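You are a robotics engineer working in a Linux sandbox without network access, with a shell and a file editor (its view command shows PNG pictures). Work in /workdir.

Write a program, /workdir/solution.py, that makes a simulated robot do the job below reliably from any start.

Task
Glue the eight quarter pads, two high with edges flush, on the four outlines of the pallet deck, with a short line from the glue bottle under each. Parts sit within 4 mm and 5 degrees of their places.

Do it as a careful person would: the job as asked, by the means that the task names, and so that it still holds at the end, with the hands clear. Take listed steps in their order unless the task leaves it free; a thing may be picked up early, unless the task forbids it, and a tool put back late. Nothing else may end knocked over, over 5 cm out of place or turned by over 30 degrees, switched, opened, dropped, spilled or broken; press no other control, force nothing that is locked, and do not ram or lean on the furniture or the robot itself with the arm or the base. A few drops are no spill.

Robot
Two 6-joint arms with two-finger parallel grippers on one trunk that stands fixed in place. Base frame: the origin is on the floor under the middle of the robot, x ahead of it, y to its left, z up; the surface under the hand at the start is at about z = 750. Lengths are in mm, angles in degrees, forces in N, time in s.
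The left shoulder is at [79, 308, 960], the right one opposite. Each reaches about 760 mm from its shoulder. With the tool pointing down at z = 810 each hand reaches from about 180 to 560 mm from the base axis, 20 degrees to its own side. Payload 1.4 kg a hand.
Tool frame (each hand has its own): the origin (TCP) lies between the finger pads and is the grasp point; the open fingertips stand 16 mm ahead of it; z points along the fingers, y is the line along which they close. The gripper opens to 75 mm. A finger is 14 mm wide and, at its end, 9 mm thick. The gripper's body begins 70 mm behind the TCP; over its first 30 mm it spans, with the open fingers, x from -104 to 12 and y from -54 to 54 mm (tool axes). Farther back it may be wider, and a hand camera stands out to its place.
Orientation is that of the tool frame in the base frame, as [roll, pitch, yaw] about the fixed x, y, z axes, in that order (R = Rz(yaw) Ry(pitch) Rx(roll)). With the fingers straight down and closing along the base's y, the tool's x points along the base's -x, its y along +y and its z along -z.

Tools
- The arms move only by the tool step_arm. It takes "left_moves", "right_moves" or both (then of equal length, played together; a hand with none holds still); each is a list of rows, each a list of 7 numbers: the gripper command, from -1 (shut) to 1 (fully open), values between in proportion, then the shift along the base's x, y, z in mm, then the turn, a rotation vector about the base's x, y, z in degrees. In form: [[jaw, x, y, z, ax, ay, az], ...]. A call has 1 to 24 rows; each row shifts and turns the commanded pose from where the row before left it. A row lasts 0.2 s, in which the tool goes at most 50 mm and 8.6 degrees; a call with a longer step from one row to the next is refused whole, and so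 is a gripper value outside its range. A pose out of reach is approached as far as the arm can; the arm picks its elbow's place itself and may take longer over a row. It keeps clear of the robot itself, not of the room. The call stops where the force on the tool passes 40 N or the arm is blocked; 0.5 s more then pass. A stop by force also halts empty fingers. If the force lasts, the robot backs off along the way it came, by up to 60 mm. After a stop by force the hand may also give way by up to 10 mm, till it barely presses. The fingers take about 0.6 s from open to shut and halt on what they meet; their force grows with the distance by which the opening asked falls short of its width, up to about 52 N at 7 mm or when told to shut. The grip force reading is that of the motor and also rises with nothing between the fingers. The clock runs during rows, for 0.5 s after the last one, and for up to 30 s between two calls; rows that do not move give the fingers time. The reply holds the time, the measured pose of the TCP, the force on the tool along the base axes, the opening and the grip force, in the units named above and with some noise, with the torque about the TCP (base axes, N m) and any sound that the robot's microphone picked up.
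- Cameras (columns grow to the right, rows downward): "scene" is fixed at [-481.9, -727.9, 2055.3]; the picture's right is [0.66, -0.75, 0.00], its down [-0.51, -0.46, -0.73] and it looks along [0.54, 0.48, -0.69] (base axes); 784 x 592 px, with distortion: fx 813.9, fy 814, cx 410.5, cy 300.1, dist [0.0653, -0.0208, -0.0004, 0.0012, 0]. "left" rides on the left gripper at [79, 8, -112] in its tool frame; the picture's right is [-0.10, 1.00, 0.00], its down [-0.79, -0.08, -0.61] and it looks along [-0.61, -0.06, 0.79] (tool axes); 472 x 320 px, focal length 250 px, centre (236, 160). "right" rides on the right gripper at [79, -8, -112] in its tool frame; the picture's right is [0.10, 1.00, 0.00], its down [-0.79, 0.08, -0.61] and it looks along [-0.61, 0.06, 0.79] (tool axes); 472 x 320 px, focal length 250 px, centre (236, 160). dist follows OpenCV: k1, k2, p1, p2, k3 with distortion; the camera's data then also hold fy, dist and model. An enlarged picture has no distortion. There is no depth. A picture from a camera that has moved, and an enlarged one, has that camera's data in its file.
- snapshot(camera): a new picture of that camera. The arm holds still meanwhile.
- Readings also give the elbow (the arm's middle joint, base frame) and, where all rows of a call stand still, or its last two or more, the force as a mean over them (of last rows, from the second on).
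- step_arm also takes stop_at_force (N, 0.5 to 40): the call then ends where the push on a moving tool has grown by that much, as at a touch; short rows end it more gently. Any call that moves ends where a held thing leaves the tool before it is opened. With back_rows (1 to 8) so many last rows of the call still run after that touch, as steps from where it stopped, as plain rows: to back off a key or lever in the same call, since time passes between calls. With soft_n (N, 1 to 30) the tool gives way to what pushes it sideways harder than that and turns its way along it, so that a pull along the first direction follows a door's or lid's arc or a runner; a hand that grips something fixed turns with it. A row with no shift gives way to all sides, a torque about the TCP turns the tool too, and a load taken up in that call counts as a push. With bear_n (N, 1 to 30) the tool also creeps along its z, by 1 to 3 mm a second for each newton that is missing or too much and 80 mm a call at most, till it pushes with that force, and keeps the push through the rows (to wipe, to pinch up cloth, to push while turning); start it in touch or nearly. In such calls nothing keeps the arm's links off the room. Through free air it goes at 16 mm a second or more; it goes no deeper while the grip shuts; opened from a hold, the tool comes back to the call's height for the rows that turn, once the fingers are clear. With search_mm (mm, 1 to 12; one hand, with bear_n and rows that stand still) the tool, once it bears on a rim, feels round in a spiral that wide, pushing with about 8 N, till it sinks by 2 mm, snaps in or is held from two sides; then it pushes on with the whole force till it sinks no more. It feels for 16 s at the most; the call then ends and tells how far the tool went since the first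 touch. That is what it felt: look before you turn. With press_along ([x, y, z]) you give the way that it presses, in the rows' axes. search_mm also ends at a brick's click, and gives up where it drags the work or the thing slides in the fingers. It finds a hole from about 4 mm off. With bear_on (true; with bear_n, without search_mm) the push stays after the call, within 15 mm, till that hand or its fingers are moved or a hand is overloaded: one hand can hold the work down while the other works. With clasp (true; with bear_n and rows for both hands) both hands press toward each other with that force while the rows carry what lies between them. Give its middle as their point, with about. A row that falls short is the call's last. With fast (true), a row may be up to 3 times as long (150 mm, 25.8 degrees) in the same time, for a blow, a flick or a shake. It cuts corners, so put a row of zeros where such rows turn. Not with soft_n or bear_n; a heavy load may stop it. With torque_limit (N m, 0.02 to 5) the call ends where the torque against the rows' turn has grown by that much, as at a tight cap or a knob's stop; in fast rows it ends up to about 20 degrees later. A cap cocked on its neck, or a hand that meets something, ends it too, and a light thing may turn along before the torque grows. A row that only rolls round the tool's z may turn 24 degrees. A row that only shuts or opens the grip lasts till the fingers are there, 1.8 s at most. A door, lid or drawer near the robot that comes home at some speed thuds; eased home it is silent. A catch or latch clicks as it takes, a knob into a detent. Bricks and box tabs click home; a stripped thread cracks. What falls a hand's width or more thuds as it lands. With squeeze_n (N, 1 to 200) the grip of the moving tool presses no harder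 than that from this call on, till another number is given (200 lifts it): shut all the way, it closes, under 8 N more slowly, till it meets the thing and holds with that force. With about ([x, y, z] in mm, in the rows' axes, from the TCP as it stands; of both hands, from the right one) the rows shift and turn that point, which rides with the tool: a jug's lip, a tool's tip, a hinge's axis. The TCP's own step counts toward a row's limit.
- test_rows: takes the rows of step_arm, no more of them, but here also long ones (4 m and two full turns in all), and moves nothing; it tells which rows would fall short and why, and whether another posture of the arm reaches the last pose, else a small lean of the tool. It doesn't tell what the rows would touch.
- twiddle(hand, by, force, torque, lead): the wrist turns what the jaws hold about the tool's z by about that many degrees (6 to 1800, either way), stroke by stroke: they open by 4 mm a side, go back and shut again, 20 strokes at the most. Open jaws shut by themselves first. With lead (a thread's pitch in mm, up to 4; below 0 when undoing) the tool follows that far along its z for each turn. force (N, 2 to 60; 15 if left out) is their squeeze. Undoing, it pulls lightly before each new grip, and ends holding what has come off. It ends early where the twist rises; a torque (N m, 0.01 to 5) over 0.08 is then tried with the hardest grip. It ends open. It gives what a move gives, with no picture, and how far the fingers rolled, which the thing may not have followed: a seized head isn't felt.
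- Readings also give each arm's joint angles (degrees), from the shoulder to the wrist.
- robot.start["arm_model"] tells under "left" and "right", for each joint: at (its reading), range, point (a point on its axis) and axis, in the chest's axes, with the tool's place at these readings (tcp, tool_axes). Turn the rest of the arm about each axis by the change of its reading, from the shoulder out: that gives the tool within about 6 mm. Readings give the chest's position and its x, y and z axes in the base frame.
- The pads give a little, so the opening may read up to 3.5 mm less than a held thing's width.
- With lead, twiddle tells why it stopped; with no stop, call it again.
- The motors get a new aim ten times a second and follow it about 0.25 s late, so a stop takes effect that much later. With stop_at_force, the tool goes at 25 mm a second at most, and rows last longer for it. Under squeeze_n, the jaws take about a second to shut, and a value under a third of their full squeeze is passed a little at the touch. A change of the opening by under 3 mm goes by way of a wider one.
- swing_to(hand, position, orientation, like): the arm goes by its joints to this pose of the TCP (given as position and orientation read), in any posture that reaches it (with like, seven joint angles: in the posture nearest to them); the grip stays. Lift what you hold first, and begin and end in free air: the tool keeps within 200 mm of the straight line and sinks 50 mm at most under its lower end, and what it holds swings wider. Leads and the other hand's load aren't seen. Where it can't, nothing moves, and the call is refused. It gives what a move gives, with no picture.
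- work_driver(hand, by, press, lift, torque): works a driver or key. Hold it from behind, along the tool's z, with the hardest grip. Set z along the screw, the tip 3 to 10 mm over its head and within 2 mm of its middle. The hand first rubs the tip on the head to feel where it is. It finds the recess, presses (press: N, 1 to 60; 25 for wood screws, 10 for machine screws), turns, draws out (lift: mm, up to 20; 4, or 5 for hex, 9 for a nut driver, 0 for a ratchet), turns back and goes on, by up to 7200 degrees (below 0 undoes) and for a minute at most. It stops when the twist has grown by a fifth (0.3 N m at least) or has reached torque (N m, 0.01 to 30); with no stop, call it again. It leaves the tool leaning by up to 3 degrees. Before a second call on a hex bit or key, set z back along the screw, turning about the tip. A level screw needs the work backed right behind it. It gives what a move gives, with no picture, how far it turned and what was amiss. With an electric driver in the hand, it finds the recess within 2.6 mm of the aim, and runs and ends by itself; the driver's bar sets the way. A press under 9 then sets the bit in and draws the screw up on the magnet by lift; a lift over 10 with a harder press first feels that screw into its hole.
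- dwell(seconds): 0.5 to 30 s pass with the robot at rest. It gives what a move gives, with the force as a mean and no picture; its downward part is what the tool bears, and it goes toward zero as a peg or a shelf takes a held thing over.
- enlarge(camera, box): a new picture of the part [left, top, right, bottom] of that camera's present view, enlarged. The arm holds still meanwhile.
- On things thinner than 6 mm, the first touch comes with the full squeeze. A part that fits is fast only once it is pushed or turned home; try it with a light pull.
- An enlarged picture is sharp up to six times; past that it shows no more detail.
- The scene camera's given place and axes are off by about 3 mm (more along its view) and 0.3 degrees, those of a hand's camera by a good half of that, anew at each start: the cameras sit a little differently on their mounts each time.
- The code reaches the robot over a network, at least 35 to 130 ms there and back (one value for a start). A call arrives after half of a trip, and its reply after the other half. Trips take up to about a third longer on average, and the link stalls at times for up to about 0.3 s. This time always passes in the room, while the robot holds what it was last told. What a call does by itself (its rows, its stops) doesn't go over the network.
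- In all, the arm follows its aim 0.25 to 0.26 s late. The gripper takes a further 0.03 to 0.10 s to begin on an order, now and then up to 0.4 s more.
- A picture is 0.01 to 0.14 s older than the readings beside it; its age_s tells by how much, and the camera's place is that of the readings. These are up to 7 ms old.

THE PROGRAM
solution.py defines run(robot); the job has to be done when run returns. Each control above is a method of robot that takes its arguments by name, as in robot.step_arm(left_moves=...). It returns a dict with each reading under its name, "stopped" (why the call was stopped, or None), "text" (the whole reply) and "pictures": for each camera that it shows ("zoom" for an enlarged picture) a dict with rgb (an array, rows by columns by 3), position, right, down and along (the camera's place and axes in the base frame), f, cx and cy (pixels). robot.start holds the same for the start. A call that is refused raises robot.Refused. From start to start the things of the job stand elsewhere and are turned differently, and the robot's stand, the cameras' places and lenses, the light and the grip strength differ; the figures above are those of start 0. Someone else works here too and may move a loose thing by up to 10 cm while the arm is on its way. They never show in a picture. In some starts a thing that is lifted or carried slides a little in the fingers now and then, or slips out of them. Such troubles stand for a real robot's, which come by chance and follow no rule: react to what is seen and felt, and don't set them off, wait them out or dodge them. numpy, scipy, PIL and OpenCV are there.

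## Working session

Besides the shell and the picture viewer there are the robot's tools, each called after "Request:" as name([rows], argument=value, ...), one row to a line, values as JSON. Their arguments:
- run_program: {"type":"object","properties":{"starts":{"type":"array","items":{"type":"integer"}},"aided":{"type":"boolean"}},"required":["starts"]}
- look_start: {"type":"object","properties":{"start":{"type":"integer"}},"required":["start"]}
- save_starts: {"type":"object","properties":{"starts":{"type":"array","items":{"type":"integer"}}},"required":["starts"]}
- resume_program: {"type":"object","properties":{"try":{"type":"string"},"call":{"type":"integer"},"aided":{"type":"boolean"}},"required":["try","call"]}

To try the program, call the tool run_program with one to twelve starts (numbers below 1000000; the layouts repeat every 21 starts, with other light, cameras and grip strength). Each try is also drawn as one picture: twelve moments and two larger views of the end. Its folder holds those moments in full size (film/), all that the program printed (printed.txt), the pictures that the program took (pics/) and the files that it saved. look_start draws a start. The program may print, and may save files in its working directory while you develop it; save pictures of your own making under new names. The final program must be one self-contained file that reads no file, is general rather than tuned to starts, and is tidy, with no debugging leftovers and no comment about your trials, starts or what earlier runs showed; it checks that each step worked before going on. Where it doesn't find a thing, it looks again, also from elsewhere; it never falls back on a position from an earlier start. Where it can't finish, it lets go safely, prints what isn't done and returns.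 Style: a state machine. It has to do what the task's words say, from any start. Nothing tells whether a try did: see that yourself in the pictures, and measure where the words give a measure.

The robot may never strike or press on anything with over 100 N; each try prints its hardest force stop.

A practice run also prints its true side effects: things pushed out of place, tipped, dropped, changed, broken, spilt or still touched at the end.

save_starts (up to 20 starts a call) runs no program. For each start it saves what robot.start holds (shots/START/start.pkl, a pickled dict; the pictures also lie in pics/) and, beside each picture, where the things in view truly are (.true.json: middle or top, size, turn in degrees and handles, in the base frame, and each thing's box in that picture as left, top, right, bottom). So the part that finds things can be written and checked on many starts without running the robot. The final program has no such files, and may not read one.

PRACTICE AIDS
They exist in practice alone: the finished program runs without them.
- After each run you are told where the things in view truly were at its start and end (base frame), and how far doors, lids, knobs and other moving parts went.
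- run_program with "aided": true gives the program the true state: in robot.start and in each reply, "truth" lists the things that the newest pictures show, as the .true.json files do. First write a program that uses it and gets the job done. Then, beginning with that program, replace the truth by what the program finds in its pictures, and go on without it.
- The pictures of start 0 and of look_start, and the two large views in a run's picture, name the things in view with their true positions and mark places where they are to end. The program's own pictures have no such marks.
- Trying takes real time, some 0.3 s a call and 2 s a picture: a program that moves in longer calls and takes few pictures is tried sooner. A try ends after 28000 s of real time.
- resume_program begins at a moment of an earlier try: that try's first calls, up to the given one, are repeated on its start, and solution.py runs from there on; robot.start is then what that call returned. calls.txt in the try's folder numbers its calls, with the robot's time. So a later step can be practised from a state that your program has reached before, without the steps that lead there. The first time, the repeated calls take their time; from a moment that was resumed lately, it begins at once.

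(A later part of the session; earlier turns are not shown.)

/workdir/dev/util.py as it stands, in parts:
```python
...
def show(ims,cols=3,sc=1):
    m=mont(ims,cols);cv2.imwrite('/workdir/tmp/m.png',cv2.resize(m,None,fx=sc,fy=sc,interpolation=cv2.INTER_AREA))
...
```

Request:
run_program(starts=[90,91,92,93,94,95,96,97,98,99,100,101])

```text
start 90: the program ran to its end; ended at 970 s after 532 calls; force stops 0; side effects: none; picture: runs/044_start90/film.png
truly, at the start (base frame, mm): quarter pad middle [283.0, -62.0, 765.0], turned -94.0 degrees; quarter pad middle [312.0, 444.0, 765.0], turned -119.0 degrees; quarter pad middle [438.0, -122.0, 765.0], turned -61.0 degrees; quarter pad middle [414.0, 444.0, 765.0], turned -90.0 degrees; quarter pad middle [649.0, -170.0, 765.0], turned 66.0 degrees; quarter pad middle [498.0, 528.0, 765.0], turned -80.0 degrees; quarter pad middle [686.0, -8.0, 765.0], turned -103.0 degrees; quarter pad middle [599.0, 462.0, 765.0], turned -89.0 degrees; short wall middle [314.0, 705.0, 808.0], turned -90.0 degrees; short wall middle [347.0, 705.0, 808.0], turned -90.0 degrees; white divider middle [380.0, 705.0, 800.0], turned -90.0 degrees; long wall middle [413.0, 705.0, 808.0], turned -90.0 degrees; corner protector middle [445.0, -402.0, 830.0], turned 10.0 degrees; long wall middle [446.0, 705.0, 808.0], turned -90.0 degrees; corner post middle [545.0, 640.0, 821.0], turned 180.0 degrees; pallet deck middle [415.0, 170.0, 765.0], turned -90.0 degrees
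truly, at the end (base frame, mm): quarter pad middle [477.0, 82.0, 789.0], turned -90.0 degrees; quarter pad middle [354.0, 259.0, 788.0], turned 90.0 degrees; quarter pad middle [354.0, 259.0, 819.0], turned 90.0 degrees; quarter pad middle [353.0, 82.0, 818.0], turned 90.0 degrees; quarter pad middle [475.0, 258.0, 788.0], turned 90.0 degrees; quarter pad middle [479.0, 81.0, 819.0], turned -90.0 degrees; quarter pad middle [476.0, 258.0, 819.0], turned -91.0 degrees; short wall middle [314.0, 705.0, 808.0], turned -90.0 degrees; corner protector middle [445.0, -402.0, 830.0], turned 10.0 degrees; short wall middle [347.0, 705.0, 808.0], turned -90.0 degrees; white divider middle [380.0, 705.0, 800.0], turned -90.0 degrees; long wall middle [413.0, 705.0, 808.0], turned -90.0 degrees; long wall middle [446.0, 705.0, 808.0], turned -90.0 degrees; skew-cut single-ply offcut middle [572.0, -592.0, 925.0], turned 51.0 degrees; corner post middle [545.0, 640.0, 821.0], turned 180.0 degrees
pick: the right arm was stopped: stopped in row 6 (right hand): the held thing left the tool; the commanded pose is now the measured one
pick: the fingers don't get down
All eight pads are glued on.

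start 91: the program ran to its end; ended at 805 s after 464 calls; force stops 0; side effects: none; picture: runs/044_start91/film.png
truly, at the start (base frame, mm): quarter pad middle [422.0, 112.0, 765.0], turned 148.0 degrees; quarter pad middle [48.0, 481.0, 765.0], turned 149.0 degrees; quarter pad middle [593.0, 127.0, 765.0], turned -141.0 degrees; quarter pad middle [104.0, 554.0, 765.0], turned -39.0 degrees; quarter pad middle [553.0, 241.0, 765.0], turned -36.0 degrees; quarter pad middle [260.0, 598.0, 765.0], turned 7.0 degrees; quarter pad middle [560.0, 526.0, 765.0], turned -37.0 degrees; quarter pad middle [385.0, 554.0, 765.0], turned -138.0 degrees; pallet deck middle [315.0, 343.0, 765.0], turned -45.0 degrees; foam-tipped glue bottle middle [506.0, 406.0, 839.0], turned -45.0 degrees; leaflet middle [409.0, 780.0, 883.0], turned -47.0 degrees
truly, at the end (base frame, mm): quarter pad middle [329.0, 468.0, 800.0], turned 130.0 degrees; quarter pad middle [237.0, 388.0, 791.0], turned 130.0 degrees; quarter pad middle [328.0, 467.0, 831.0], turned 130.0 degrees; quarter pad middle [346.0, 252.0, 822.0], turned 130.0 degrees; quarter pad middle [444.0, 332.0, 800.0], turned -50.0 degrees; quarter pad middle [348.0, 253.0, 792.0], turned -50.0 degrees; quarter pad middle [234.0, 388.0, 821.0], turned -50.0 degrees; quarter pad middle [443.0, 330.0, 830.0], turned 130.0 degrees; pallet deck middle [340.0, 361.0, 773.0], turned -50.0 degrees; corner post middle [74.0, 766.0, 821.0], turned -135.0 degrees; foam-tipped glue bottle middle [507.0, 406.0, 839.0], turned -45.0 degrees; leaflet middle [409.0, 780.0, 883.0], turned -47.0 degrees; long wall middle [-42.0, 743.0, 808.0], turned -45.0 degrees; long wall middle [-65.0, 720.0, 808.0],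 turned -45.0 degrees; corner post middle [31.0, 810.0, 821.0], turned 135.0 degrees; white divider middle [-88.0, 697.0, 800.0], turned -45.0 degrees
All eight pads are glued on.

start 92: the program ran to its end; ended at 973 s after 518 calls; force stops 0; side effects: none; picture: runs/044_start92/film.png
truly, at the start (base frame, mm): quarter pad middle [360.0, -286.0, 765.0], turned 21.0 degrees; quarter pad middle [357.0, 260.0, 765.0], turned 56.0 degrees; quarter pad middle [465.0, -266.0, 765.0], turned -85.0 degrees; quarter pad middle [493.0, 265.0, 765.0], turned -118.0 degrees; quarter pad middle [561.0, -244.0, 765.0], turned -70.0 degrees; quarter pad middle [620.0, 282.0, 765.0], turned -137.0 degrees; quarter pad middle [676.0, -210.0, 765.0], turned 131.0 degrees; quarter pad middle [651.0, 114.0, 765.0], turned -14.0 degrees; short wall middle [364.0, 555.0, 808.0], turned -90.0 degrees; short wall middle [397.0, 555.0, 808.0], turned -90.0 degrees; white divider middle [430.0, 555.0, 800.0], turned -90.0 degrees; long wall middle [463.0, 555.0, 808.0], turned -90.0 degrees; long wall middle [496.0, 555.0, 808.0], turned -90.0 degrees; corner post middle [595.0, 490.0, 821.0], turned 180.0 degrees; corner post middle [595.0, 550.0, 821.0], turned 90.0 degrees; corner post middle [605.0, 600.0, 821.0], turned 0.0 degrees
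truly, at the end (base frame, mm): quarter pad middle [402.0, -69.0, 819.0], turned 90.0 degrees; quarter pad middle [403.0, 108.0, 819.0], turned -90.0 degrees; quarter pad middle [402.0, -70.0, 788.0], turned -90.0 degrees; quarter pad middle [403.0, 107.0, 789.0], turned 90.0 degrees; quarter pad middle [527.0, -69.0, 789.0], turned 90.0 degrees; quarter pad middle [527.0, 107.0, 788.0], turned 90.0 degrees; quarter pad middle [527.0, -68.0, 820.0], turned -90.0 degrees; quarter pad middle [526.0, 108.0, 818.0], turned -90.0 degrees; short wall middle [364.0, 555.0, 808.0], turned -90.0 degrees; short wall middle [397.0, 555.0, 808.0], turned -90.0 degrees; white divider middle [430.0, 555.0, 800.0], turned -90.0 degrees; corner protector middle [495.0, -552.0, 830.0], turned 10.0 degrees; long wall middle [463.0, 555.0, 808.0], turned -90.0 degrees; long wall middle [496.0, 555.0, 808.0], turned -90.0 degrees
All eight pads are glued on.

start 93: the program ran to its end; ended at 785 s after 438 calls; force stops 0; side effects: none; picture: runs/044_start93/film.png
truly, at the start (base frame, mm): quarter pad middle [374.0, 134.0, 765.0], turned 170.0 degrees; quarter pad middle [39.0, 506.0, 765.0], turned -167.0 degrees; quarter pad middle [493.0, 167.0, 765.0], turned -32.0 degrees; quarter pad middle [93.0, 613.0, 765.0], turned -58.0 degrees; quarter pad middle [528.0, 245.0, 765.0], turned -45.0 degrees; quarter pad middle [316.0, 593.0, 765.0], turned -61.0 degrees; quarter pad middle [564.0, 532.0, 765.0], turned 23.0 degrees; quarter pad middle [156.0, 717.0, 765.0], turned -41.0 degrees; corner post middle [39.0, 802.0, 821.0], turned -135.0 degrees; long wall middle [-100.0, 755.0, 808.0], turned -45.0 degrees; long wall middle [-77.0, 779.0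, 808.0], turned -45.0 degrees; short wall middle [-147.0, 709.0, 808.0], turned -45.0 degrees; white divider middle [-124.0, 732.0, 800.0], turned -45.0 degrees; short wall middle [-170.0, 685.0, 808.0], turned -45.0 degrees; corner post middle [-4.0, 845.0, 821.0], turned 135.0 degrees; pallet deck middle [279.0, 378.0, 765.0], turned -45.0 degrees
truly, at the end (base frame, mm): quarter pad middle [321.0, 295.0, 792.0], turned 129.0 degrees; quarter pad middle [320.0, 293.0, 822.0], turned 129.0 degrees; quarter pad middle [493.0, 167.0, 765.0], turned -32.0 degrees; quarter pad middle [305.0, 508.0, 801.0], turned -51.0 degrees; quarter pad middle [415.0, 369.0, 831.0], turned -52.0 degrees; quarter pad middle [303.0, 507.0, 831.0], turned -51.0 degrees; quarter pad middle [194.0, 642.0, 765.0], turned 45.0 degrees; quarter pad middle [416.0, 372.0, 801.0], turned 129.0 degrees; pallet deck middle [315.0, 402.0, 774.0], turned -51.0 degrees; corner post middle [39.0, 802.0, 821.0], turned -135.0 degrees; leaflet middle [359.0, 812.0, 883.0], turned -36.0 degrees; foam-tipped glue bottle middle [471.0, 580.0, 771.0], turned 115.0 degrees; long wall middle [-77.0, 779.0, 808.0], turned -45.0 degrees; long wall middle [-100.0, 755.0, 808.0], turned -45.0 degrees; corner post middle [-4.0, 845.0, 821.0], turned 135.0 degrees; white divider middle [-124.0, 732.0, 800.0], turned -45.0 degrees
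return_bottle: the bottle doesn't stand in its holder
survey: a pose is out of the left arm's reach
Not done: 2 of the eight pads aren't glued on.

start 94: the program ran to its end; ended at 940 s after 515 calls; force stops 0; side effects: none; picture: runs/044_start94/film.png
truly, at the start (base frame, mm): quarter pad middle [394.0, -283.0, 765.0], turned -179.0 degrees; quarter pad middle [382.0, 416.0, 765.0], turned 89.0 degrees; quarter pad middle [482.0, -171.0, 765.0], turned -178.0 degrees; quarter pad middle [475.0, 370.0, 765.0], turned -101.0 degrees; quarter pad middle [552.0, -271.0, 765.0], turned 1.0 degrees; quarter pad middle [656.0, 320.0, 765.0], turned -102.0 degrees; quarter pad middle [648.0, -140.0, 765.0], turned 175.0 degrees; quarter pad middle [673.0, 116.0, 765.0], turned -145.0 degrees; short wall middle [364.0, 605.0, 808.0], turned -90.0 degrees; short wall middle [397.0, 605.0, 808.0], turned -90.0 degrees; white divider middle [430.0, 605.0, 800.0], turned -90.0 degrees; long wall middle [463.0, 605.0, 808.0], turned -90.0 degrees; long wall middle [496.0, 605.0, 808.0], turned -90.0 degrees; corner post middle [595.0, 540.0, 821.0], turned 180.0 degrees; corner protector middle [495.0, -502.0, 830.0], turned 10.0 degrees; corner post middle [595.0, 600.0, 821.0], turned 90.0 degrees
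truly, at the end (base frame, mm): quarter pad middle [403.0, -19.0, 788.0], turned -90.0 degrees; quarter pad middle [526.0, 158.0, 788.0], turned -90.0 degrees; quarter pad middle [402.0, -18.0, 818.0], turned -90.0 degrees; quarter pad middle [401.0, 159.0, 819.0], turned 90.0 degrees; quarter pad middle [402.0, 158.0, 788.0], turned 90.0 degrees; quarter pad middle [527.0, -16.0, 819.0], turned 90.0 degrees; quarter pad middle [526.0, -16.0, 788.0], turned -90.0 degrees; quarter pad middle [526.0, 158.0, 819.0], turned 90.0 degrees; short wall middle [364.0, 605.0, 808.0], turned -90.0 degrees; short wall middle [397.0, 605.0, 808.0], turned -90.0 degrees; white divider middle [430.0, 605.0, 800.0], turned -90.0 degrees; long wall middle [463.0, 605.0, 808.0], turned -90.0 degrees; corner protector middle [495.0, -502.0, 830.0], turned 10.0 degrees; long wall middle [496.0, 605.0, 808.0], turned -90.0 degrees
All eight pads are glued on.

start 95: the program ran to its end; ended at 816 s after 439 calls; force stops 0; side effects: none; picture: runs/044_start95/film.png
truly, at the start (base frame, mm): quarter pad middle [319.0, -272.0, 765.0], turned -99.0 degrees; quarter pad middle [329.0, 371.0, 765.0], turned 99.0 degrees; quarter pad middle [422.0, -178.0, 765.0], turned -89.0 degrees; quarter pad middle [420.0, 310.0, 765.0], turned -84.0 degrees; quarter pad middle [524.0, -165.0, 765.0], turned -93.0 degrees; quarter pad middle [603.0, 236.0, 765.0], turned -66.0 degrees; quarter pad middle [687.0, -168.0, 765.0], turned -95.0 degrees; quarter pad middle [572.0, 372.0, 765.0], turned -59.0 degrees; short wall middle [314.0, 605.0, 808.0], turned -90.0 degrees; short wall middle [347.0, 605.0, 808.0], turned -90.0 degrees; white divider middle [380.0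, 605.0, 800.0], turned -90.0 degrees; corner protector middle [445.0, -502.0, 830.0], turned 10.0 degrees; long wall middle [413.0, 605.0, 808.0], turned -90.0 degrees; long wall middle [446.0, 605.0, 808.0], turned -90.0 degrees; corner post middle [545.0, 540.0, 821.0], turned 180.0 degrees; corner post middle [545.0, 600.0, 821.0], turned 90.0 degrees
truly, at the end (base frame, mm): quarter pad middle [354.0, -17.0, 820.0], turned -90.0 degrees; quarter pad middle [354.0, 159.0, 819.0], turned 90.0 degrees; quarter pad middle [355.0, -18.0, 789.0], turned -90.0 degrees; quarter pad middle [354.0, 160.0, 788.0], turned -90.0 degrees; quarter pad middle [480.0, 158.0, 820.0], turned -90.0 degrees; quarter pad middle [478.0, 159.0, 789.0], turned 90.0 degrees; short wall middle [314.0, 605.0, 808.0], turned -90.0 degrees; short wall middle [347.0, 605.0, 808.0], turned -90.0 degrees; white divider middle [380.0, 605.0, 800.0], turned -90.0 degrees; corner protector middle [445.0, -502.0, 830.0], turned 10.0 degrees; long wall middle [413.0, 605.0, 808.0], turned -90.0 degrees; long wall middle [446.0, 605.0, 808.0], turned -90.0 degrees; corner post middle [545.0, 540.0, 821.0], turned 180.0 degrees; corner post middle [545.0, 600.0, 821.0], turned 90.0 degrees; skew-cut single-ply offcut middle [572.0, -692.0, 925.0], turned 51.0 degrees; corner post middle [555.0, 650.0, 821.0], turned 0.0 degrees
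All eight pads are glued on.

start 96: the program ran to its end; ended at 951 s after 490 calls; force stops 0; side effects: none; picture: runs/044_start96/film.png
truly, at the start (base frame, mm): quarter pad middle [402.0, -309.0, 765.0], turned 160.0 degrees; quarter pad middle [433.0, 403.0, 765.0], turned -75.0 degrees; quarter pad middle [389.0, -188.0, 765.0], turned 88.0 degrees; quarter pad middle [548.0, 300.0, 765.0], turned -40.0 degrees; quarter pad middle [577.0, -231.0, 765.0], turned -134.0 degrees; quarter pad middle [668.0, 345.0, 765.0], turned 107.0 degrees; quarter pad middle [759.0, -145.0, 765.0], turned -148.0 degrees; quarter pad middle [666.0, 95.0, 765.0], turned -73.0 degrees; short wall middle [364.0, 605.0, 808.0], turned -90.0 degrees; short wall middle [397.0, 605.0, 808.0], turned -90.0 degrees; white divider middle [430.0, 605.0, 800.0], turned -90.0 degrees; long wall middle [463.0, 605.0, 808.0], turned -90.0 degrees; long wall middle [496.0, 605.0, 808.0], turned -90.0 degrees; corner post middle [595.0, 540.0, 821.0], turned 180.0 degrees; corner protector middle [495.0, -502.0, 830.0], turned 10.0 degrees; corner post middle [595.0, 600.0, 821.0], turned 90.0 degrees
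truly, at the end (base frame, mm): quarter pad middle [404.0, -20.0, 819.0], turned -90.0 degrees; quarter pad middle [527.0, 157.0, 788.0], turned 90.0 degrees; quarter pad middle [404.0, -19.0, 788.0], turned 90.0 degrees; quarter pad middle [405.0, 158.0, 788.0], turned -90.0 degrees; quarter pad middle [527.0, -19.0, 788.0], turned -90.0 degrees; quarter pad middle [404.0, 158.0, 819.0], turned -90.0 degrees; quarter pad middle [528.0, -18.0, 818.0], turned -90.0 degrees; quarter pad middle [528.0, 157.0, 818.0], turned 90.0 degrees; short wall middle [364.0, 605.0, 808.0], turned -90.0 degrees; short wall middle [397.0, 605.0, 808.0], turned -90.0 degrees; white divider middle [430.0, 605.0, 800.0], turned -90.0 degrees; corner protector middle [495.0, -502.0, 830.0], turned 10.0 degrees; long wall middle [463.0, 605.0, 808.0], turned -90.0 degrees; long wall middle [496.0, 605.0, 808.0], turned -90.0 degrees
All eight pads are glued on.

start 97: the program ran to its end; ended at 823 s after 441 calls; force stops 0; side effects: none; picture: runs/044_start97/film.png
truly, at the start (base frame, mm): quarter pad middle [389.0, -256.0, 765.0], turned 164.0 degrees; quarter pad middle [323.0, 408.0, 765.0], turned 98.0 degrees; quarter pad middle [364.0, -111.0, 765.0], turned 63.0 degrees; quarter pad middle [411.0, 394.0, 765.0], turned -92.0 degrees; quarter pad middle [604.0, -227.0, 765.0], turned 29.0 degrees; quarter pad middle [493.0, 389.0, 765.0], turned -84.0 degrees; quarter pad middle [609.0, -66.0, 765.0], turned -87.0 degrees; quarter pad middle [508.0, 489.0, 765.0], turned 1.0 degrees; corner protector middle [445.0, -452.0, 830.0], turned 10.0 degrees; short wall middle [314.0, 655.0, 808.0], turned -90.0 degrees; short wall middle [347.0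, 655.0, 808.0], turned -90.0 degrees; white divider middle [380.0, 655.0, 800.0], turned -90.0 degrees; long wall middle [413.0, 655.0, 808.0], turned -90.0 degrees; long wall middle [446.0, 655.0, 808.0], turned -90.0 degrees; corner post middle [545.0, 590.0, 821.0], turned 180.0 degrees; pallet deck middle [415.0, 120.0, 765.0], turned -90.0 degrees
truly, at the end (base frame, mm): quarter pad middle [352.0, 33.0, 819.0], turned -90.0 degrees; quarter pad middle [477.0, 208.0, 789.0], turned -90.0 degrees; quarter pad middle [353.0, 33.0, 788.0], turned 90.0 degrees; quarter pad middle [476.0, 31.0, 788.0], turned 90.0 degrees; quarter pad middle [476.0, 31.0, 819.0], turned 90.0 degrees; quarter pad middle [354.0, 210.0, 788.0], turned 90.0 degrees; quarter pad middle [478.0, 208.0, 819.0], turned -90.0 degrees; quarter pad middle [354.0, 210.0, 819.0], turned -90.0 degrees; short wall middle [347.0, 655.0, 808.0], turned -90.0 degrees; corner protector middle [445.0, -452.0, 830.0], turned 10.0 degrees; white divider middle [380.0, 655.0, 800.0], turned -90.0 degrees; long wall middle [413.0, 655.0, 808.0], turned -90.0 degrees; long wall middle [446.0, 655.0, 808.0], turned -90.0 degrees; skew-cut single-ply offcut middle [572.0, -642.0, 925.0], turned 51.0 degrees; corner post middle [545.0, 590.0, 821.0], turned 180.0 degrees; corner post middle [545.0, 650.0, 821.0], turned 90.0 degrees
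All eight pads are glued on.

start 98: the program ran to its end; ended at 789 s after 406 calls; force stops 0; side effects: none; picture: runs/044_start98/film.png
truly, at the start (base frame, mm): quarter pad middle [323.0, -153.0, 765.0], turned -108.0 degrees; quarter pad middle [331.0, 416.0, 765.0], turned 67.0 degrees; quarter pad middle [448.0, -265.0, 765.0], turned 111.0 degrees; quarter pad middle [352.0, 291.0, 765.0], turned -39.0 degrees; quarter pad middle [643.0, -300.0, 765.0], turned 150.0 degrees; quarter pad middle [457.0, 436.0, 765.0], turned -138.0 degrees; quarter pad middle [606.0, -184.0, 765.0], turned 36.0 degrees; quarter pad middle [637.0, 361.0, 765.0], turned -53.0 degrees; pallet deck middle [415.0, 70.0, 765.0], turned -90.0 degrees; corner protector middle [445.0, -502.0, 830.0], turned 10.0 degrees; foam-tipped glue bottle middle [595.0, -20.0, 839.0], turned -90.0 degrees
truly, at the end (base frame, mm): quarter pad middle [354.0, -17.0, 788.0], turned -90.0 degrees; quarter pad middle [478.0, 160.0, 819.0], turned -90.0 degrees; quarter pad middle [354.0, -18.0, 818.0], turned -90.0 degrees; quarter pad middle [354.0, 158.0, 788.0], turned -90.0 degrees; quarter pad middle [479.0, -19.0, 819.0], turned -90.0 degrees; quarter pad middle [477.0, 159.0, 789.0], turned 90.0 degrees; quarter pad middle [478.0, -19.0, 789.0], turned 90.0 degrees; quarter pad middle [355.0, 159.0, 819.0], turned -89.0 degrees; short wall middle [314.0, 605.0, 808.0], turned -90.0 degrees; short wall middle [347.0, 605.0, 808.0], turned -90.0 degrees; white divider middle [380.0, 605.0, 800.0], turned -90.0 degrees; corner protector middle [445.0, -502.0, 830.0], turned 10.0 degrees; long wall middle [413.0, 605.0, 808.0], turned -90.0 degrees; long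 wall middle [446.0, 607.0, 808.0], turned -90.0 degrees; corner post middle [545.0, 540.0, 821.0], turned 180.0 degrees; corner post middle [545.0, 600.0, 821.0], turned 90.0 degrees
All eight pads are glued on.

start 99: the program ran to its end; ended at 907 s after 495 calls; force stops 0; side effects: none; picture: runs/044_start99/film.png
truly, at the start (base frame, mm): quarter pad middle [315.0, -100.0, 765.0], turned -73.0 degrees; quarter pad middle [332.0, 525.0, 765.0], turned -94.0 degrees; quarter pad middle [404.0, -106.0, 765.0], turned -83.0 degrees; quarter pad middle [602.0, 599.0, 765.0], turned -87.0 degrees; quarter pad middle [489.0, -144.0, 765.0], turned -95.0 degrees; quarter pad middle [495.0, 486.0, 765.0], turned -9.0 degrees; quarter pad middle [650.0, -89.0, 765.0], turned 124.0 degrees; quarter pad middle [644.0, 388.0, 765.0], turned -116.0 degrees; corner protector middle [445.0, -352.0, 830.0], turned 10.0 degrees; pallet deck middle [415.0, 220.0, 765.0], turned -90.0 degrees; short wall middle [314.0, 755.0, 808.0], turned -90.0 degrees; short wall middle [347.0, 755.0, 808.0], turned -90.0 degrees; white divider middle [380.0, 755.0, 800.0], turned -90.0 degrees; long wall middle [413.0, 755.0, 808.0], turned -90.0 degrees; long wall middle [446.0, 755.0, 808.0], turned -90.0 degrees; corner post middle [545.0, 690.0, 821.0], turned 180.0 degrees
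truly, at the end (base frame, mm): quarter pad middle [479.0, 307.0, 789.0], turned 90.0 degrees; quarter pad middle [354.0, 307.0, 788.0], turned -90.0 degrees; quarter pad middle [477.0, 131.0, 789.0], turned -90.0 degrees; quarter pad middle [353.0, 132.0, 818.0], turned 90.0 degrees; quarter pad middle [479.0, 308.0, 819.0], turned 87.0 degrees; quarter pad middle [353.0, 132.0, 788.0], turned -90.0 degrees; quarter pad middle [477.0, 132.0, 820.0], turned 90.0 degrees; quarter pad middle [354.0, 307.0, 818.0], turned -90.0 degrees; corner protector middle [445.0, -352.0, 830.0], turned 10.0 degrees; white divider middle [380.0, 755.0, 800.0], turned -90.0 degrees; long wall middle [413.0, 755.0, 808.0], turned -90.0 degrees; skew-cut single-ply offcut middle [572.0, -542.0, 925.0], turned 51.0 degrees; long wall middle [446.0, 755.0, 808.0], turned -90.0 degrees
All eight pads are glued on.

start 100: the program ran to its end; ended at 942 s after 508 calls; force stops 0; side effects: none; picture: runs/044_start100/film.png
truly, at the start (base frame, mm): quarter pad middle [353.0, -215.0, 765.0], turned -91.0 degrees; quarter pad middle [366.0, 278.0, 765.0], turned -2.0 degrees; quarter pad middle [421.0, -339.0, 765.0], turned 91.0 degrees; quarter pad middle [461.0, 376.0, 765.0], turned -88.0 degrees; quarter pad middle [498.0, -217.0, 765.0], turned 81.0 degrees; quarter pad middle [587.0, 333.0, 765.0], turned 114.0 degrees; quarter pad middle [643.0, -226.0, 765.0], turned -108.0 degrees; quarter pad middle [629.0, 195.0, 765.0], turned -84.0 degrees; short wall middle [364.0, 555.0, 808.0], turned -90.0 degrees; short wall middle [397.0, 555.0, 808.0], turned -90.0 degrees; white divider middle [430.0, 555.0, 800.0], turned -90.0 degrees; long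 wall middle [463.0, 555.0, 808.0], turned -90.0 degrees; long wall middle [496.0, 555.0, 808.0], turned -90.0 degrees; corner post middle [595.0, 490.0, 821.0], turned 180.0 degrees; corner post middle [595.0, 550.0, 821.0], turned 90.0 degrees; corner protector middle [495.0, -552.0, 830.0], turned 10.0 degrees
truly, at the end (base frame, mm): quarter pad middle [528.0, -68.0, 789.0], turned -90.0 degrees; quarter pad middle [403.0, 107.0, 789.0], turned -90.0 degrees; quarter pad middle [529.0, -68.0, 820.0], turned -90.0 degrees; quarter pad middle [527.0, 107.0, 788.0], turned 90.0 degrees; quarter pad middle [404.0, -69.0, 788.0], turned 90.0 degrees; quarter pad middle [404.0, 108.0, 819.0], turned 90.0 degrees; quarter pad middle [404.0, -69.0, 819.0], turned 90.0 degrees; quarter pad middle [529.0, 107.0, 819.0], turned -90.0 degrees; short wall middle [364.0, 555.0, 808.0], turned -90.0 degrees; short wall middle [397.0, 555.0, 808.0], turned -90.0 degrees; white divider middle [430.0, 555.0, 800.0], turned -90.0 degrees; corner protector middle [495.0, -552.0, 830.0], turned 10.0 degrees; long wall middle [463.0, 555.0, 808.0], turned -90.0 degrees; long wall middle [496.0, 555.0, 808.0], turned -90.0 degrees
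All eight pads are glued on.

start 101: the program ran to its end; ended at 1083 s after 597 calls; force stops 0; side effects: none; picture: runs/044_start101/film.png
truly, at the start (base frame, mm): quarter pad middle [481.0, -167.0, 765.0], turned 11.0 degrees; quarter pad middle [351.0, 396.0, 765.0], turned 174.0 degrees; quarter pad middle [729.0, 87.0, 765.0], turned 25.0 degrees; quarter pad middle [362.0, 524.0, 765.0], turned -128.0 degrees; quarter pad middle [342.0, -93.0, 765.0], turned 26.0 degrees; quarter pad middle [587.0, 322.0, 765.0], turned -74.0 degrees; quarter pad middle [595.0, -189.0, 765.0], turned 88.0 degrees; quarter pad middle [530.0, 495.0, 765.0], turned -170.0 degrees; short wall middle [314.0, 705.0, 808.0], turned -90.0 degrees; short wall middle [347.0, 705.0, 808.0], turned -90.0 degrees; white divider middle [380.0, 705.0, 800.0], turned -90.0 degrees; corner protector middle [445.0, -402.0, 830.0], turned 10.0 degrees; long wall middle [413.0, 705.0, 808.0], turned -90.0 degrees; long wall middle [446.0, 705.0, 808.0], turned -90.0 degrees; foam-tipped glue bottle middle [595.0, 80.0, 839.0], turned -90.0 degrees; pallet deck middle [415.0, 170.0, 765.0], turned -90.0 degrees
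truly, at the end (base frame, mm): quarter pad middle [353.0, 83.0, 789.0], turned 90.0 degrees; quarter pad middle [476.0, 259.0, 819.0], turned -90.0 degrees; quarter pad middle [355.0, 82.0, 820.0], turned -90.0 degrees; quarter pad middle [478.0, 82.0, 788.0], turned 90.0 degrees; quarter pad middle [353.0, 259.0, 788.0], turned 90.0 degrees; quarter pad middle [476.0, 259.0, 789.0], turned -90.0 degrees; quarter pad middle [354.0, 259.0, 819.0], turned -90.0 degrees; quarter pad middle [477.0, 82.0, 818.0], turned 90.0 degrees; short wall middle [314.0, 705.0, 808.0], turned -90.0 degrees; short wall middle [347.0, 705.0, 808.0], turned -90.0 degrees; corner protector middle [445.0, -402.0, 830.0], turned 10.0 degrees; white divider middle [380.0, 705.0, 800.0], turned -90.0 degrees; long wall middle [413.0, 705.0, 808.0], turned -90.0 degrees; long wall middle [446.0, 705.0, 808.0], turned -90.0 degrees; skew-cut single-ply offcut middle [572.0, -592.0, 925.0], turned 51.0 degrees; corner post middle [545.0, 640.0, 821.0], turned 180.0 degrees
pick: the fingers don't get down
pick: the fingers don't get down
All eight pads are glued on.
```

```bash
cd /workdir/runs/044_start93; ls; ls pics | wc -l; cat printed.txt; head -5 calls.txt | cut -c1-400; wc -l calls.txt
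```

```text
calls.txt
film
film.png
pics
printed.txt
solution.py
258
return_bottle: the bottle doesn't stand in its holder
survey: a pose is out of the left arm's reach
Not done: 2 of the eight pads aren't glued on.
1 4.5 s step_arm
2 8.2 s step_arm
3 8.3 s snapshot
4 11.1 s step_arm
5 11.1 s snapshot
438 calls.txt
```

View /workdir/runs/044_start93/film.png

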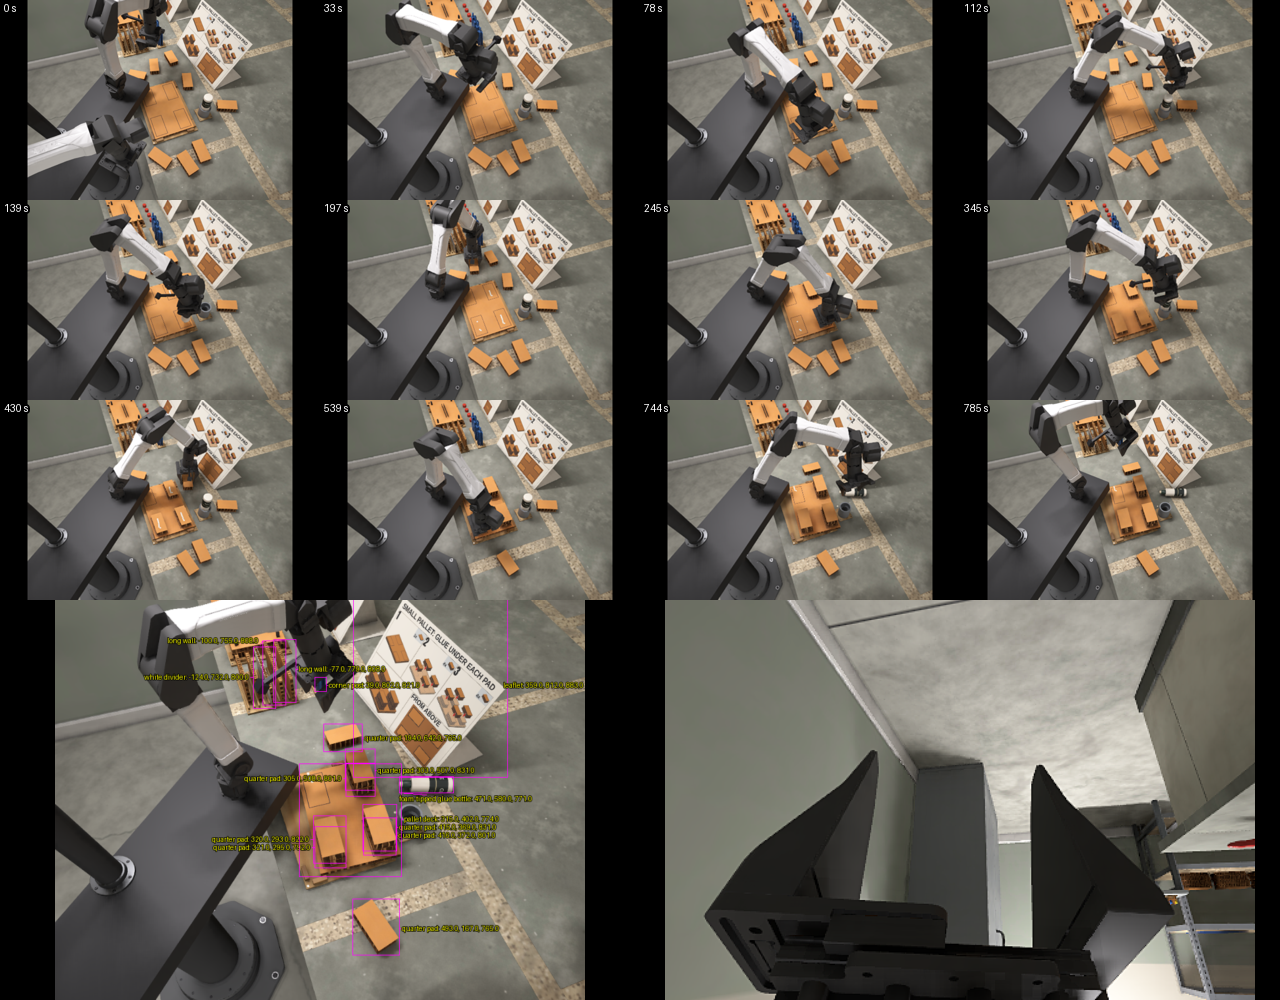

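```bash
cd /workdir/runs/044_start93; ls pics | grep png | tail -30 | tr '\n' ' '; sed -n 380,425p calls.txt | tr '\n' ';'; cat ../../dev/util.py; cat ../../dev/logwrap.py; cat ../../dev/x_run.py
```

```text
353_left.png 357_left.png 364_left.png 367_left.png 384_left.png 386_left.png 389_left.png 392_left.png 394_left.png 400_left.png 405_left.png 407_left.png 411_left.png 414_left.png 421_left.png 431_left.png 434_left.png 440_left.png 443_left.png 446_left.png 449_left.png 452_left.png 456_left.png 459_left.png 467_left.png 470_left.png 475_left.png 478_left.png 482_left.png 484_left.png 380 662.9 s step_arm;381 665.0 s step_arm;382 667.2 s step_arm;383 669.4 s step_arm;384 672.1 s step_arm;385 672.2 s snapshot;386 673.4 s step_arm;387 675.6 s step_arm;388 675.6 s snapshot;389 676.7 s dwell;390 677.7 s step_arm;391 679.2 s step_arm;392 682.4 s step_arm;393 684.1 s step_arm;394 684.2 s snapshot;395 687.8 s step_arm;396 689.5 s step_arm;397 689.6 s snapshot;398 692.1 s step_arm;399 693.7 s step_arm;400 693.8 s snapshot;401 696.5 s step_arm;402 698.3 s step_arm;403 698.3 s snapshot;404 702.0 s step_arm;405 703.8 s step_arm;406 703.9 s snapshot;407 706.4 s step_arm;408 708.0 s step_arm;409 708.0 s snapshot;410 712.6 s step_arm;411 714.4 s step_arm;412 714.5 s snapshot;413 720.3 s step_arm;414 722.4 s step_arm;415 723.2 s step_arm;416 724.2 s dwell;417 725.2 s step_arm;418 729.6 s step_arm;419 731.2 s step_arm;420 731.2 s snapshot;421 734.4 s step_arm;422 736.0 s step_arm;423 736.0 s snapshot;424 741.7 s step_arm;425 742.9 s step_arm;import pickle,time,sys,glob,numpy as np,cv2,layouts
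sys.path.insert(0,'/workdir/tmp');from mont import mont
import job
from job import *
np.set_printoptions(precision=2,suppress=True,linewidth=170)
def log(run): return sum([pickle.load(open(f,'rb')) for f in sorted(glob.glob(glob.glob(f'/workdir/runs/{run}*')[0]+'/log*.pkl'))],[])
def snaps(L): return [(i,k['camera'],r['pictures'][k['camera']]) for i,(n,k,r) in enumerate(L) if n=='snapshot']
def bgr(p,t=''):
    im=np.clip(p['rgb'] if isinstance(p,dict) else p.rgb,0,255).astype(np.uint8)[...,::-1].copy();cv2.putText(im,str(t),(3,12),0,.45,(0,255,255));return im
def show(ims,cols=3,sc=1):
    m=mont(ims,cols);cv2.imwrite('/workdir/tmp/m.png',cv2.resize(m,None,fx=sc,fy=sc,interpolation=cv2.INTER_AREA))
def dots(im,v,P,c=(0,255,0)):
    for u in v.pixels(P).reshape(-1,2): cv2.circle(im,(int(u[0]*16),int(u[1]*16)),8,c,-1,cv2.LINE_8,4)
class Fake:
    def __init__(s,L): s.start=L[0][2];s.L=L
    def snapshot(s,camera): return s.L[s.i][2]
def view_at(arm,L,i):
    arm.robot.i=i;arm.reply=[x[2] for x in L[:i] if 'time_s' in x[2]][-1];return arm.look()
def rpose(r,h):
    p=shift(*r[f'{h}_position']);p[:3,:3]=Rotation.from_euler('xyz',r[f'{h}_orientation'],degrees=True).as_matrix();return p
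def joints(L,h):
    "per step_arm call of hand h: index, aims per row (joint), reading after"
    c=Chain(1 if h=='left' else -1);aim=rpose(L[0][2],h);out=[]
    for i,(n,k,r) in enumerate(L):
        if n=='step_arm' and f'{h}_moves' in k and 'text' in r:
            A=[]
            m=re.search(r'out of reach.*?row (\d+)',r['text'])
            for row in k[f'{h}_moves'][:int(m[1]) if m else 24]:
                t=twist([0,0,0,*row[4:]])@aim;t[:3,3]=aim[:3,3]+row[1:4];aim=t;A.append(aim)
            out.append((i,c.inverse(np.array(A)),c.inverse(rpose(r,h)),r))
            if r['stopped']: aim=rpose(r,h)
    return out
def views(run): return pickle.load(open(glob.glob(f'/workdir/runs/{run}*/views.pkl')[0],'rb'))
def view_of(L,VS,i):
    d=VS[i];body=shape_of(block(np.eye(4),(-104,12),(-54,54),(-100,-70)))
    v=View(L[i][2]['pictures'][d['hand']],d['camera'],[apply(d['tool'],body),shape_of(SHELF)],[apply(d['tool'],finger(s,d['opening'])) for s in (-1,1)]);v.tool=d['tool'];v.d=d;return v
def plot(series,t='',w=600,h=120):
    im=np.full((h,w,3),255,np.uint8);lo=min(np.min(s) for s in series);hi=max(np.max(s) for s in series)+1e-6
    for s,c in zip(series,((200,0,0),(0,0,220),(0,150,0))):
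        P=np.c_[np.linspace(4,w-4,len(s)),h-5-(np.array(s)-lo)/(hi-lo)*(h-10)].astype(np.int32);cv2.polylines(im,[P],False,c,1)
        for p in P: cv2.circle(im,tuple(map(int,p)),1,c,-1)
    cv2.putText(im,f'{t} {lo:.1f}..{hi:.1f}',(w//2-40,12),0,.42,(0,0,0));im[-1]=0;return im
def states(run): return pickle.load(open(glob.glob(f'/workdir/runs/{run}*/states.pkl')[0],'rb'))
def load_state(blob,robot=None):
    import io
    class U(pickle.Unpickler):
        def persistent_load(s,n): return robot if n=='robot' else getattr(job,n)
    return U(io.BytesIO(blob)).load()
def gname(g):
    y,r,t=Rotation.from_matrix((g@inv(pointing(0)))[:3,:3]).as_euler('ZXY',degrees=True);return f'{-t:z.0f}/{-g[0,3]:z.0f}'+(f'r{r:.0f}' if abs(r)>1 else '')+(f'y{y:.0f}' if abs(y)>1 else '')
def mkview(i,pic,d): return view_of({i:(0,0,{'pictures':{d['hand']:pic}})},{i:d},i)


import pickle as _pickle
np.set_printoptions(precision=2, suppress=True, linewidth=170)
class Logged:
    def __init__(s, robot):
        s.rb = robot; s.start = robot.start; s.Refused = robot.Refused; s.log = [('start', {}, robot.start)]
    def __getattr__(s, name):
        def call(**k):
            try: r = getattr(s.rb, name)(**k)
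            except s.rb.Refused as e:
                s.log.append((name, k, {'refused': str(e)})); raise
            s.log.append((name, k, r)); return r
        return call
    def save(s):
        for k in range(0,len(s.log),200): _pickle.dump(s.log[k:k+200], open('log.pkl' if not k else f'log{k:04d}.pkl', 'wb'))
import sys as _sys, time as _time, io as _io
_STATES="find_deck calibrate survey plan pull pick gauge_pad set_down bring_pad lower_pad fix_pad check_pad haul_deck locate_deck take_bottle draw_lines return_bottle inspect_glue recover search right_pad".split()
_TR=[];_ST={};_OFF=[0]
def _trace(cls,name,show):
    f=getattr(cls,name)
    def g(*a,**k):
        r=f(*a,**k);show(r,*a,**k);return r
    g.__name__=name;setattr(cls,name,g)
def _say(*a): _TR.append(f'{_J.now:6.1f} #{len(_RB.log)-1} '+' '.join(str(x) for x in a))
class _P(_pickle.Pickler):
    def persistent_id(s,o):
        if o is _RB: return 'robot'
        if isinstance(o,type) and globals().get(o.__name__) is o: return o.__name__
        if isinstance(o,dict) and 'pictures' in o and 'text' in o: return None
class _U(_pickle.Unpickler):
    def persistent_load(s,n): return _RB if n=='robot' else globals()[n]
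def _dump(job):
    keep=[a.reply for a in job.arms]
    for a in job.arms: a.reply={k:v for k,v in a.reply.items() if k!='pictures'}
    st=job.state;job.state=None;b=_io.BytesIO();_P(b).dump(job);job.state=st
    for a,r in zip(job.arms,keep): a.reply=r
    return b.getvalue()
def _gn(g):
    y,r,t=Rotation.from_matrix((g@inv(pointing(0)))[:3,:3]).as_euler('ZXY',degrees=True);return f't{-t:.0f} b{-g[0,3]:.0f} r{r:.0f} y{y:.0f}'
def _wrap(name):
    f=getattr(Job,name)
    def g(s):
        t=s.task
        _ST[len(_RB.log)-1]=(name,_dump(s))
        if name!='plan': _say('==',name,s.arm.hand if not t else t.arm.hand, *( [t.start[:2,3].round(),_gn(t.grip),'->',(s.bench.spots.index(t.spot) if t.spot else t.goal[:2,3].round()),round(t.cost)] if name=='pick' else [t.pad.pose[:2,3].round(),t.force,(t.end-t.start)[:3,3].round(),t.length,round(t.cost)] if name=='pull' else []))
        n=len(t.spot.pads) if name=='fix_pad' else 0
        try: r=f(s)
        except Trouble as e: _say('!! trouble',e);raise
        if name=='survey': _say('pads',[(*p.pose[:2,3].round().astype(int).tolist(),p.hits) for p in s.bench.loose],'bottle',s.bench.bottle is not None and s.bench.bottle[:2,3])
        if name=='calibrate': _say('deck',untwist(s.bench.deck),len(s.sightings))
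        if name=='pull': _say('pulled',untwist(t.pad.pose).round(),t.pad in s.bench.loose)
        if name=='fix_pad' and len(t.spot.pads)>n: _say('laid',s.bench.spots.index(t.spot),untwist(inv(t.spot.place)@nearer_end(t.spot.pads[-1],t.spot.place)))
        return r
    g.__name__=name;setattr(Job,name,g)
for _n in [n for n in _STATES if hasattr(Job,n)]: _wrap(_n)
def _hand(r,v,g,*a):
    A=_J.arm;t=_J.task if A.holding=='pad' else _J.gluing
    _say('  hand',r and untwist(inv(v.tool)@r.pose@t.grip),round(A.opening,1),(_LF[0].found,_LF[0].shown))
def _tracef(name,show):
    f=globals()[name]
    def g(*a,**k):
        r=f(*a,**k);show(r,*a);return r
    globals()[name]=g
_tracef('fit_held_pad',_hand);_tracef('fit_held_bottle',_hand)
_trace(Arm,'take_back',lambda r,s,a,b:_say('  short',a,b,re.search(r'\((row.*?);',s.reply['text'])[1]))
def _sight(r,b,view,spot,*a,**k):
    e=''
    if r is not None and _J.arm.holding=='pad': e=untwist(inv(r@_J.task.goal)@view.tool@_J.arm.in_hand)
    _say('  sight',None if r is None else untwist(inv(b.deck@spot.place)@r@spot.place).round(1),_LF[0].found,_LF[0].shown,'err',e)
_LF=[None]
_trace(Bench,'find_deck_again',lambda r,b,*a:_say('  deck',r,untwist(inv(b.frame)@b.deck),_LF[0].found,_LF[0].shown))
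_trace(Bench,'sight',_sight)
_tk=track
def track(*a,**k):
    _LF[0]=_tk(*a,**k);return _LF[0]
_fp=fit_pad
def fit_pad(v,g,*a,**k):
    r=_fp(v,g,*a,**k)
    if a and a[0][0] in (8,2): _say('  close',r and untwist(inv(g)@r.pose),_LF[0].found,_LF[0].shown)
    return r
_go=glue_on
def glue_on(*a):
    r=_go(*a);_say('  glue',(r>1).sum(),r.sum());return r
_hs=follow_slide
def follow_slide(v,p):
    r=_hs(v,p)
    if r is not p: _say('  SLID',untwist(inv(p)@r))
    return r
_lk=Arm.look
_VS={}
def _look(s):
    v=_lk(s);_VS[len(_RB.log)-1]=dict(hand=s.hand,camera=v.camera,tool=v.tool,in_hand=_J.arm.in_hand,holding=_J.arm.holding,opening=s.opening,deck=_J.bench and _J.bench.deck,pads=_J.bench and [list(x.pads) for x in _J.bench.spots],bottle=_J.bench and _J.bench.bottle);return v
Arm.look=_look
def run(robot):
    global _J,_RB
    _RB=Logged(robot)
    if '_RESUME' in globals():
        import base64,zlib
        n,name,blob=_RESUME;_RB.log+=[('skip',{},{})]*n
        _J=_U(_io.BytesIO(zlib.decompress(base64.b64decode(blob)))).load()
        _J.state=getattr(_J,name)
        for o,d in [(_J,dict(landing=None,hauls=0,fallen=None))]+[(a,dict(adrift=True)) for a in _J.arms]:
            for k,v in d.items(): o.__dict__.setdefault(k,v)
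    else: _J=Job(_RB)
    try: (globals().get('main') or Job.run)(_J)
    finally:
        _RB.save();open('trace.txt','w').write('\n'.join(_TR)+'\n');_pickle.dump(_VS,open('views.pkl','wb'));_pickle.dump(_ST,open('states.pkl','wb'));print('cpu',round(_time.process_time()),'time',round(_J.now))
```

```bash
cd /workdir/runs/044_start93; grep -c snapshot calls.txt; ls pics/*.png | wc -l; awk '$4=="snapshot"{n++; print n, $1, $2}' calls.txt | tail -28 | tr '\n' ';'; cd /workdir/dev; python - <<'E'
from util import *
fs=sorted(glob.glob('/workdir/runs/044_start93/pics/*_left.png'))[-24:-12]
ims=[]
for f in fs:
    im=cv2.imread(f);cv2.putText(im,f[-12:-9],(3,14),0,.5,(0,255,255));ims.append(im)
show(ims,3)
E
```

```text
126
129
99 322 542.2;100 325 550.1;101 341 583.0;102 343 586.2;103 346 594.0;104 348 599.8;105 350 601.6;106 356 613.9;107 361 620.6;108 363 624.2;109 367 630.6;110 369 634.1;111 376 654.2;112 385 672.2;113 388 675.6;114 394 684.2;115 397 689.6;116 400 693.8;117 403 698.3;118 406 703.9;119 409 708.0;120 412 714.5;121 420 731.2;122 423 736.0;123 427 744.5;124 430 752.0;125 434 761.4;126 436 764.5;
```

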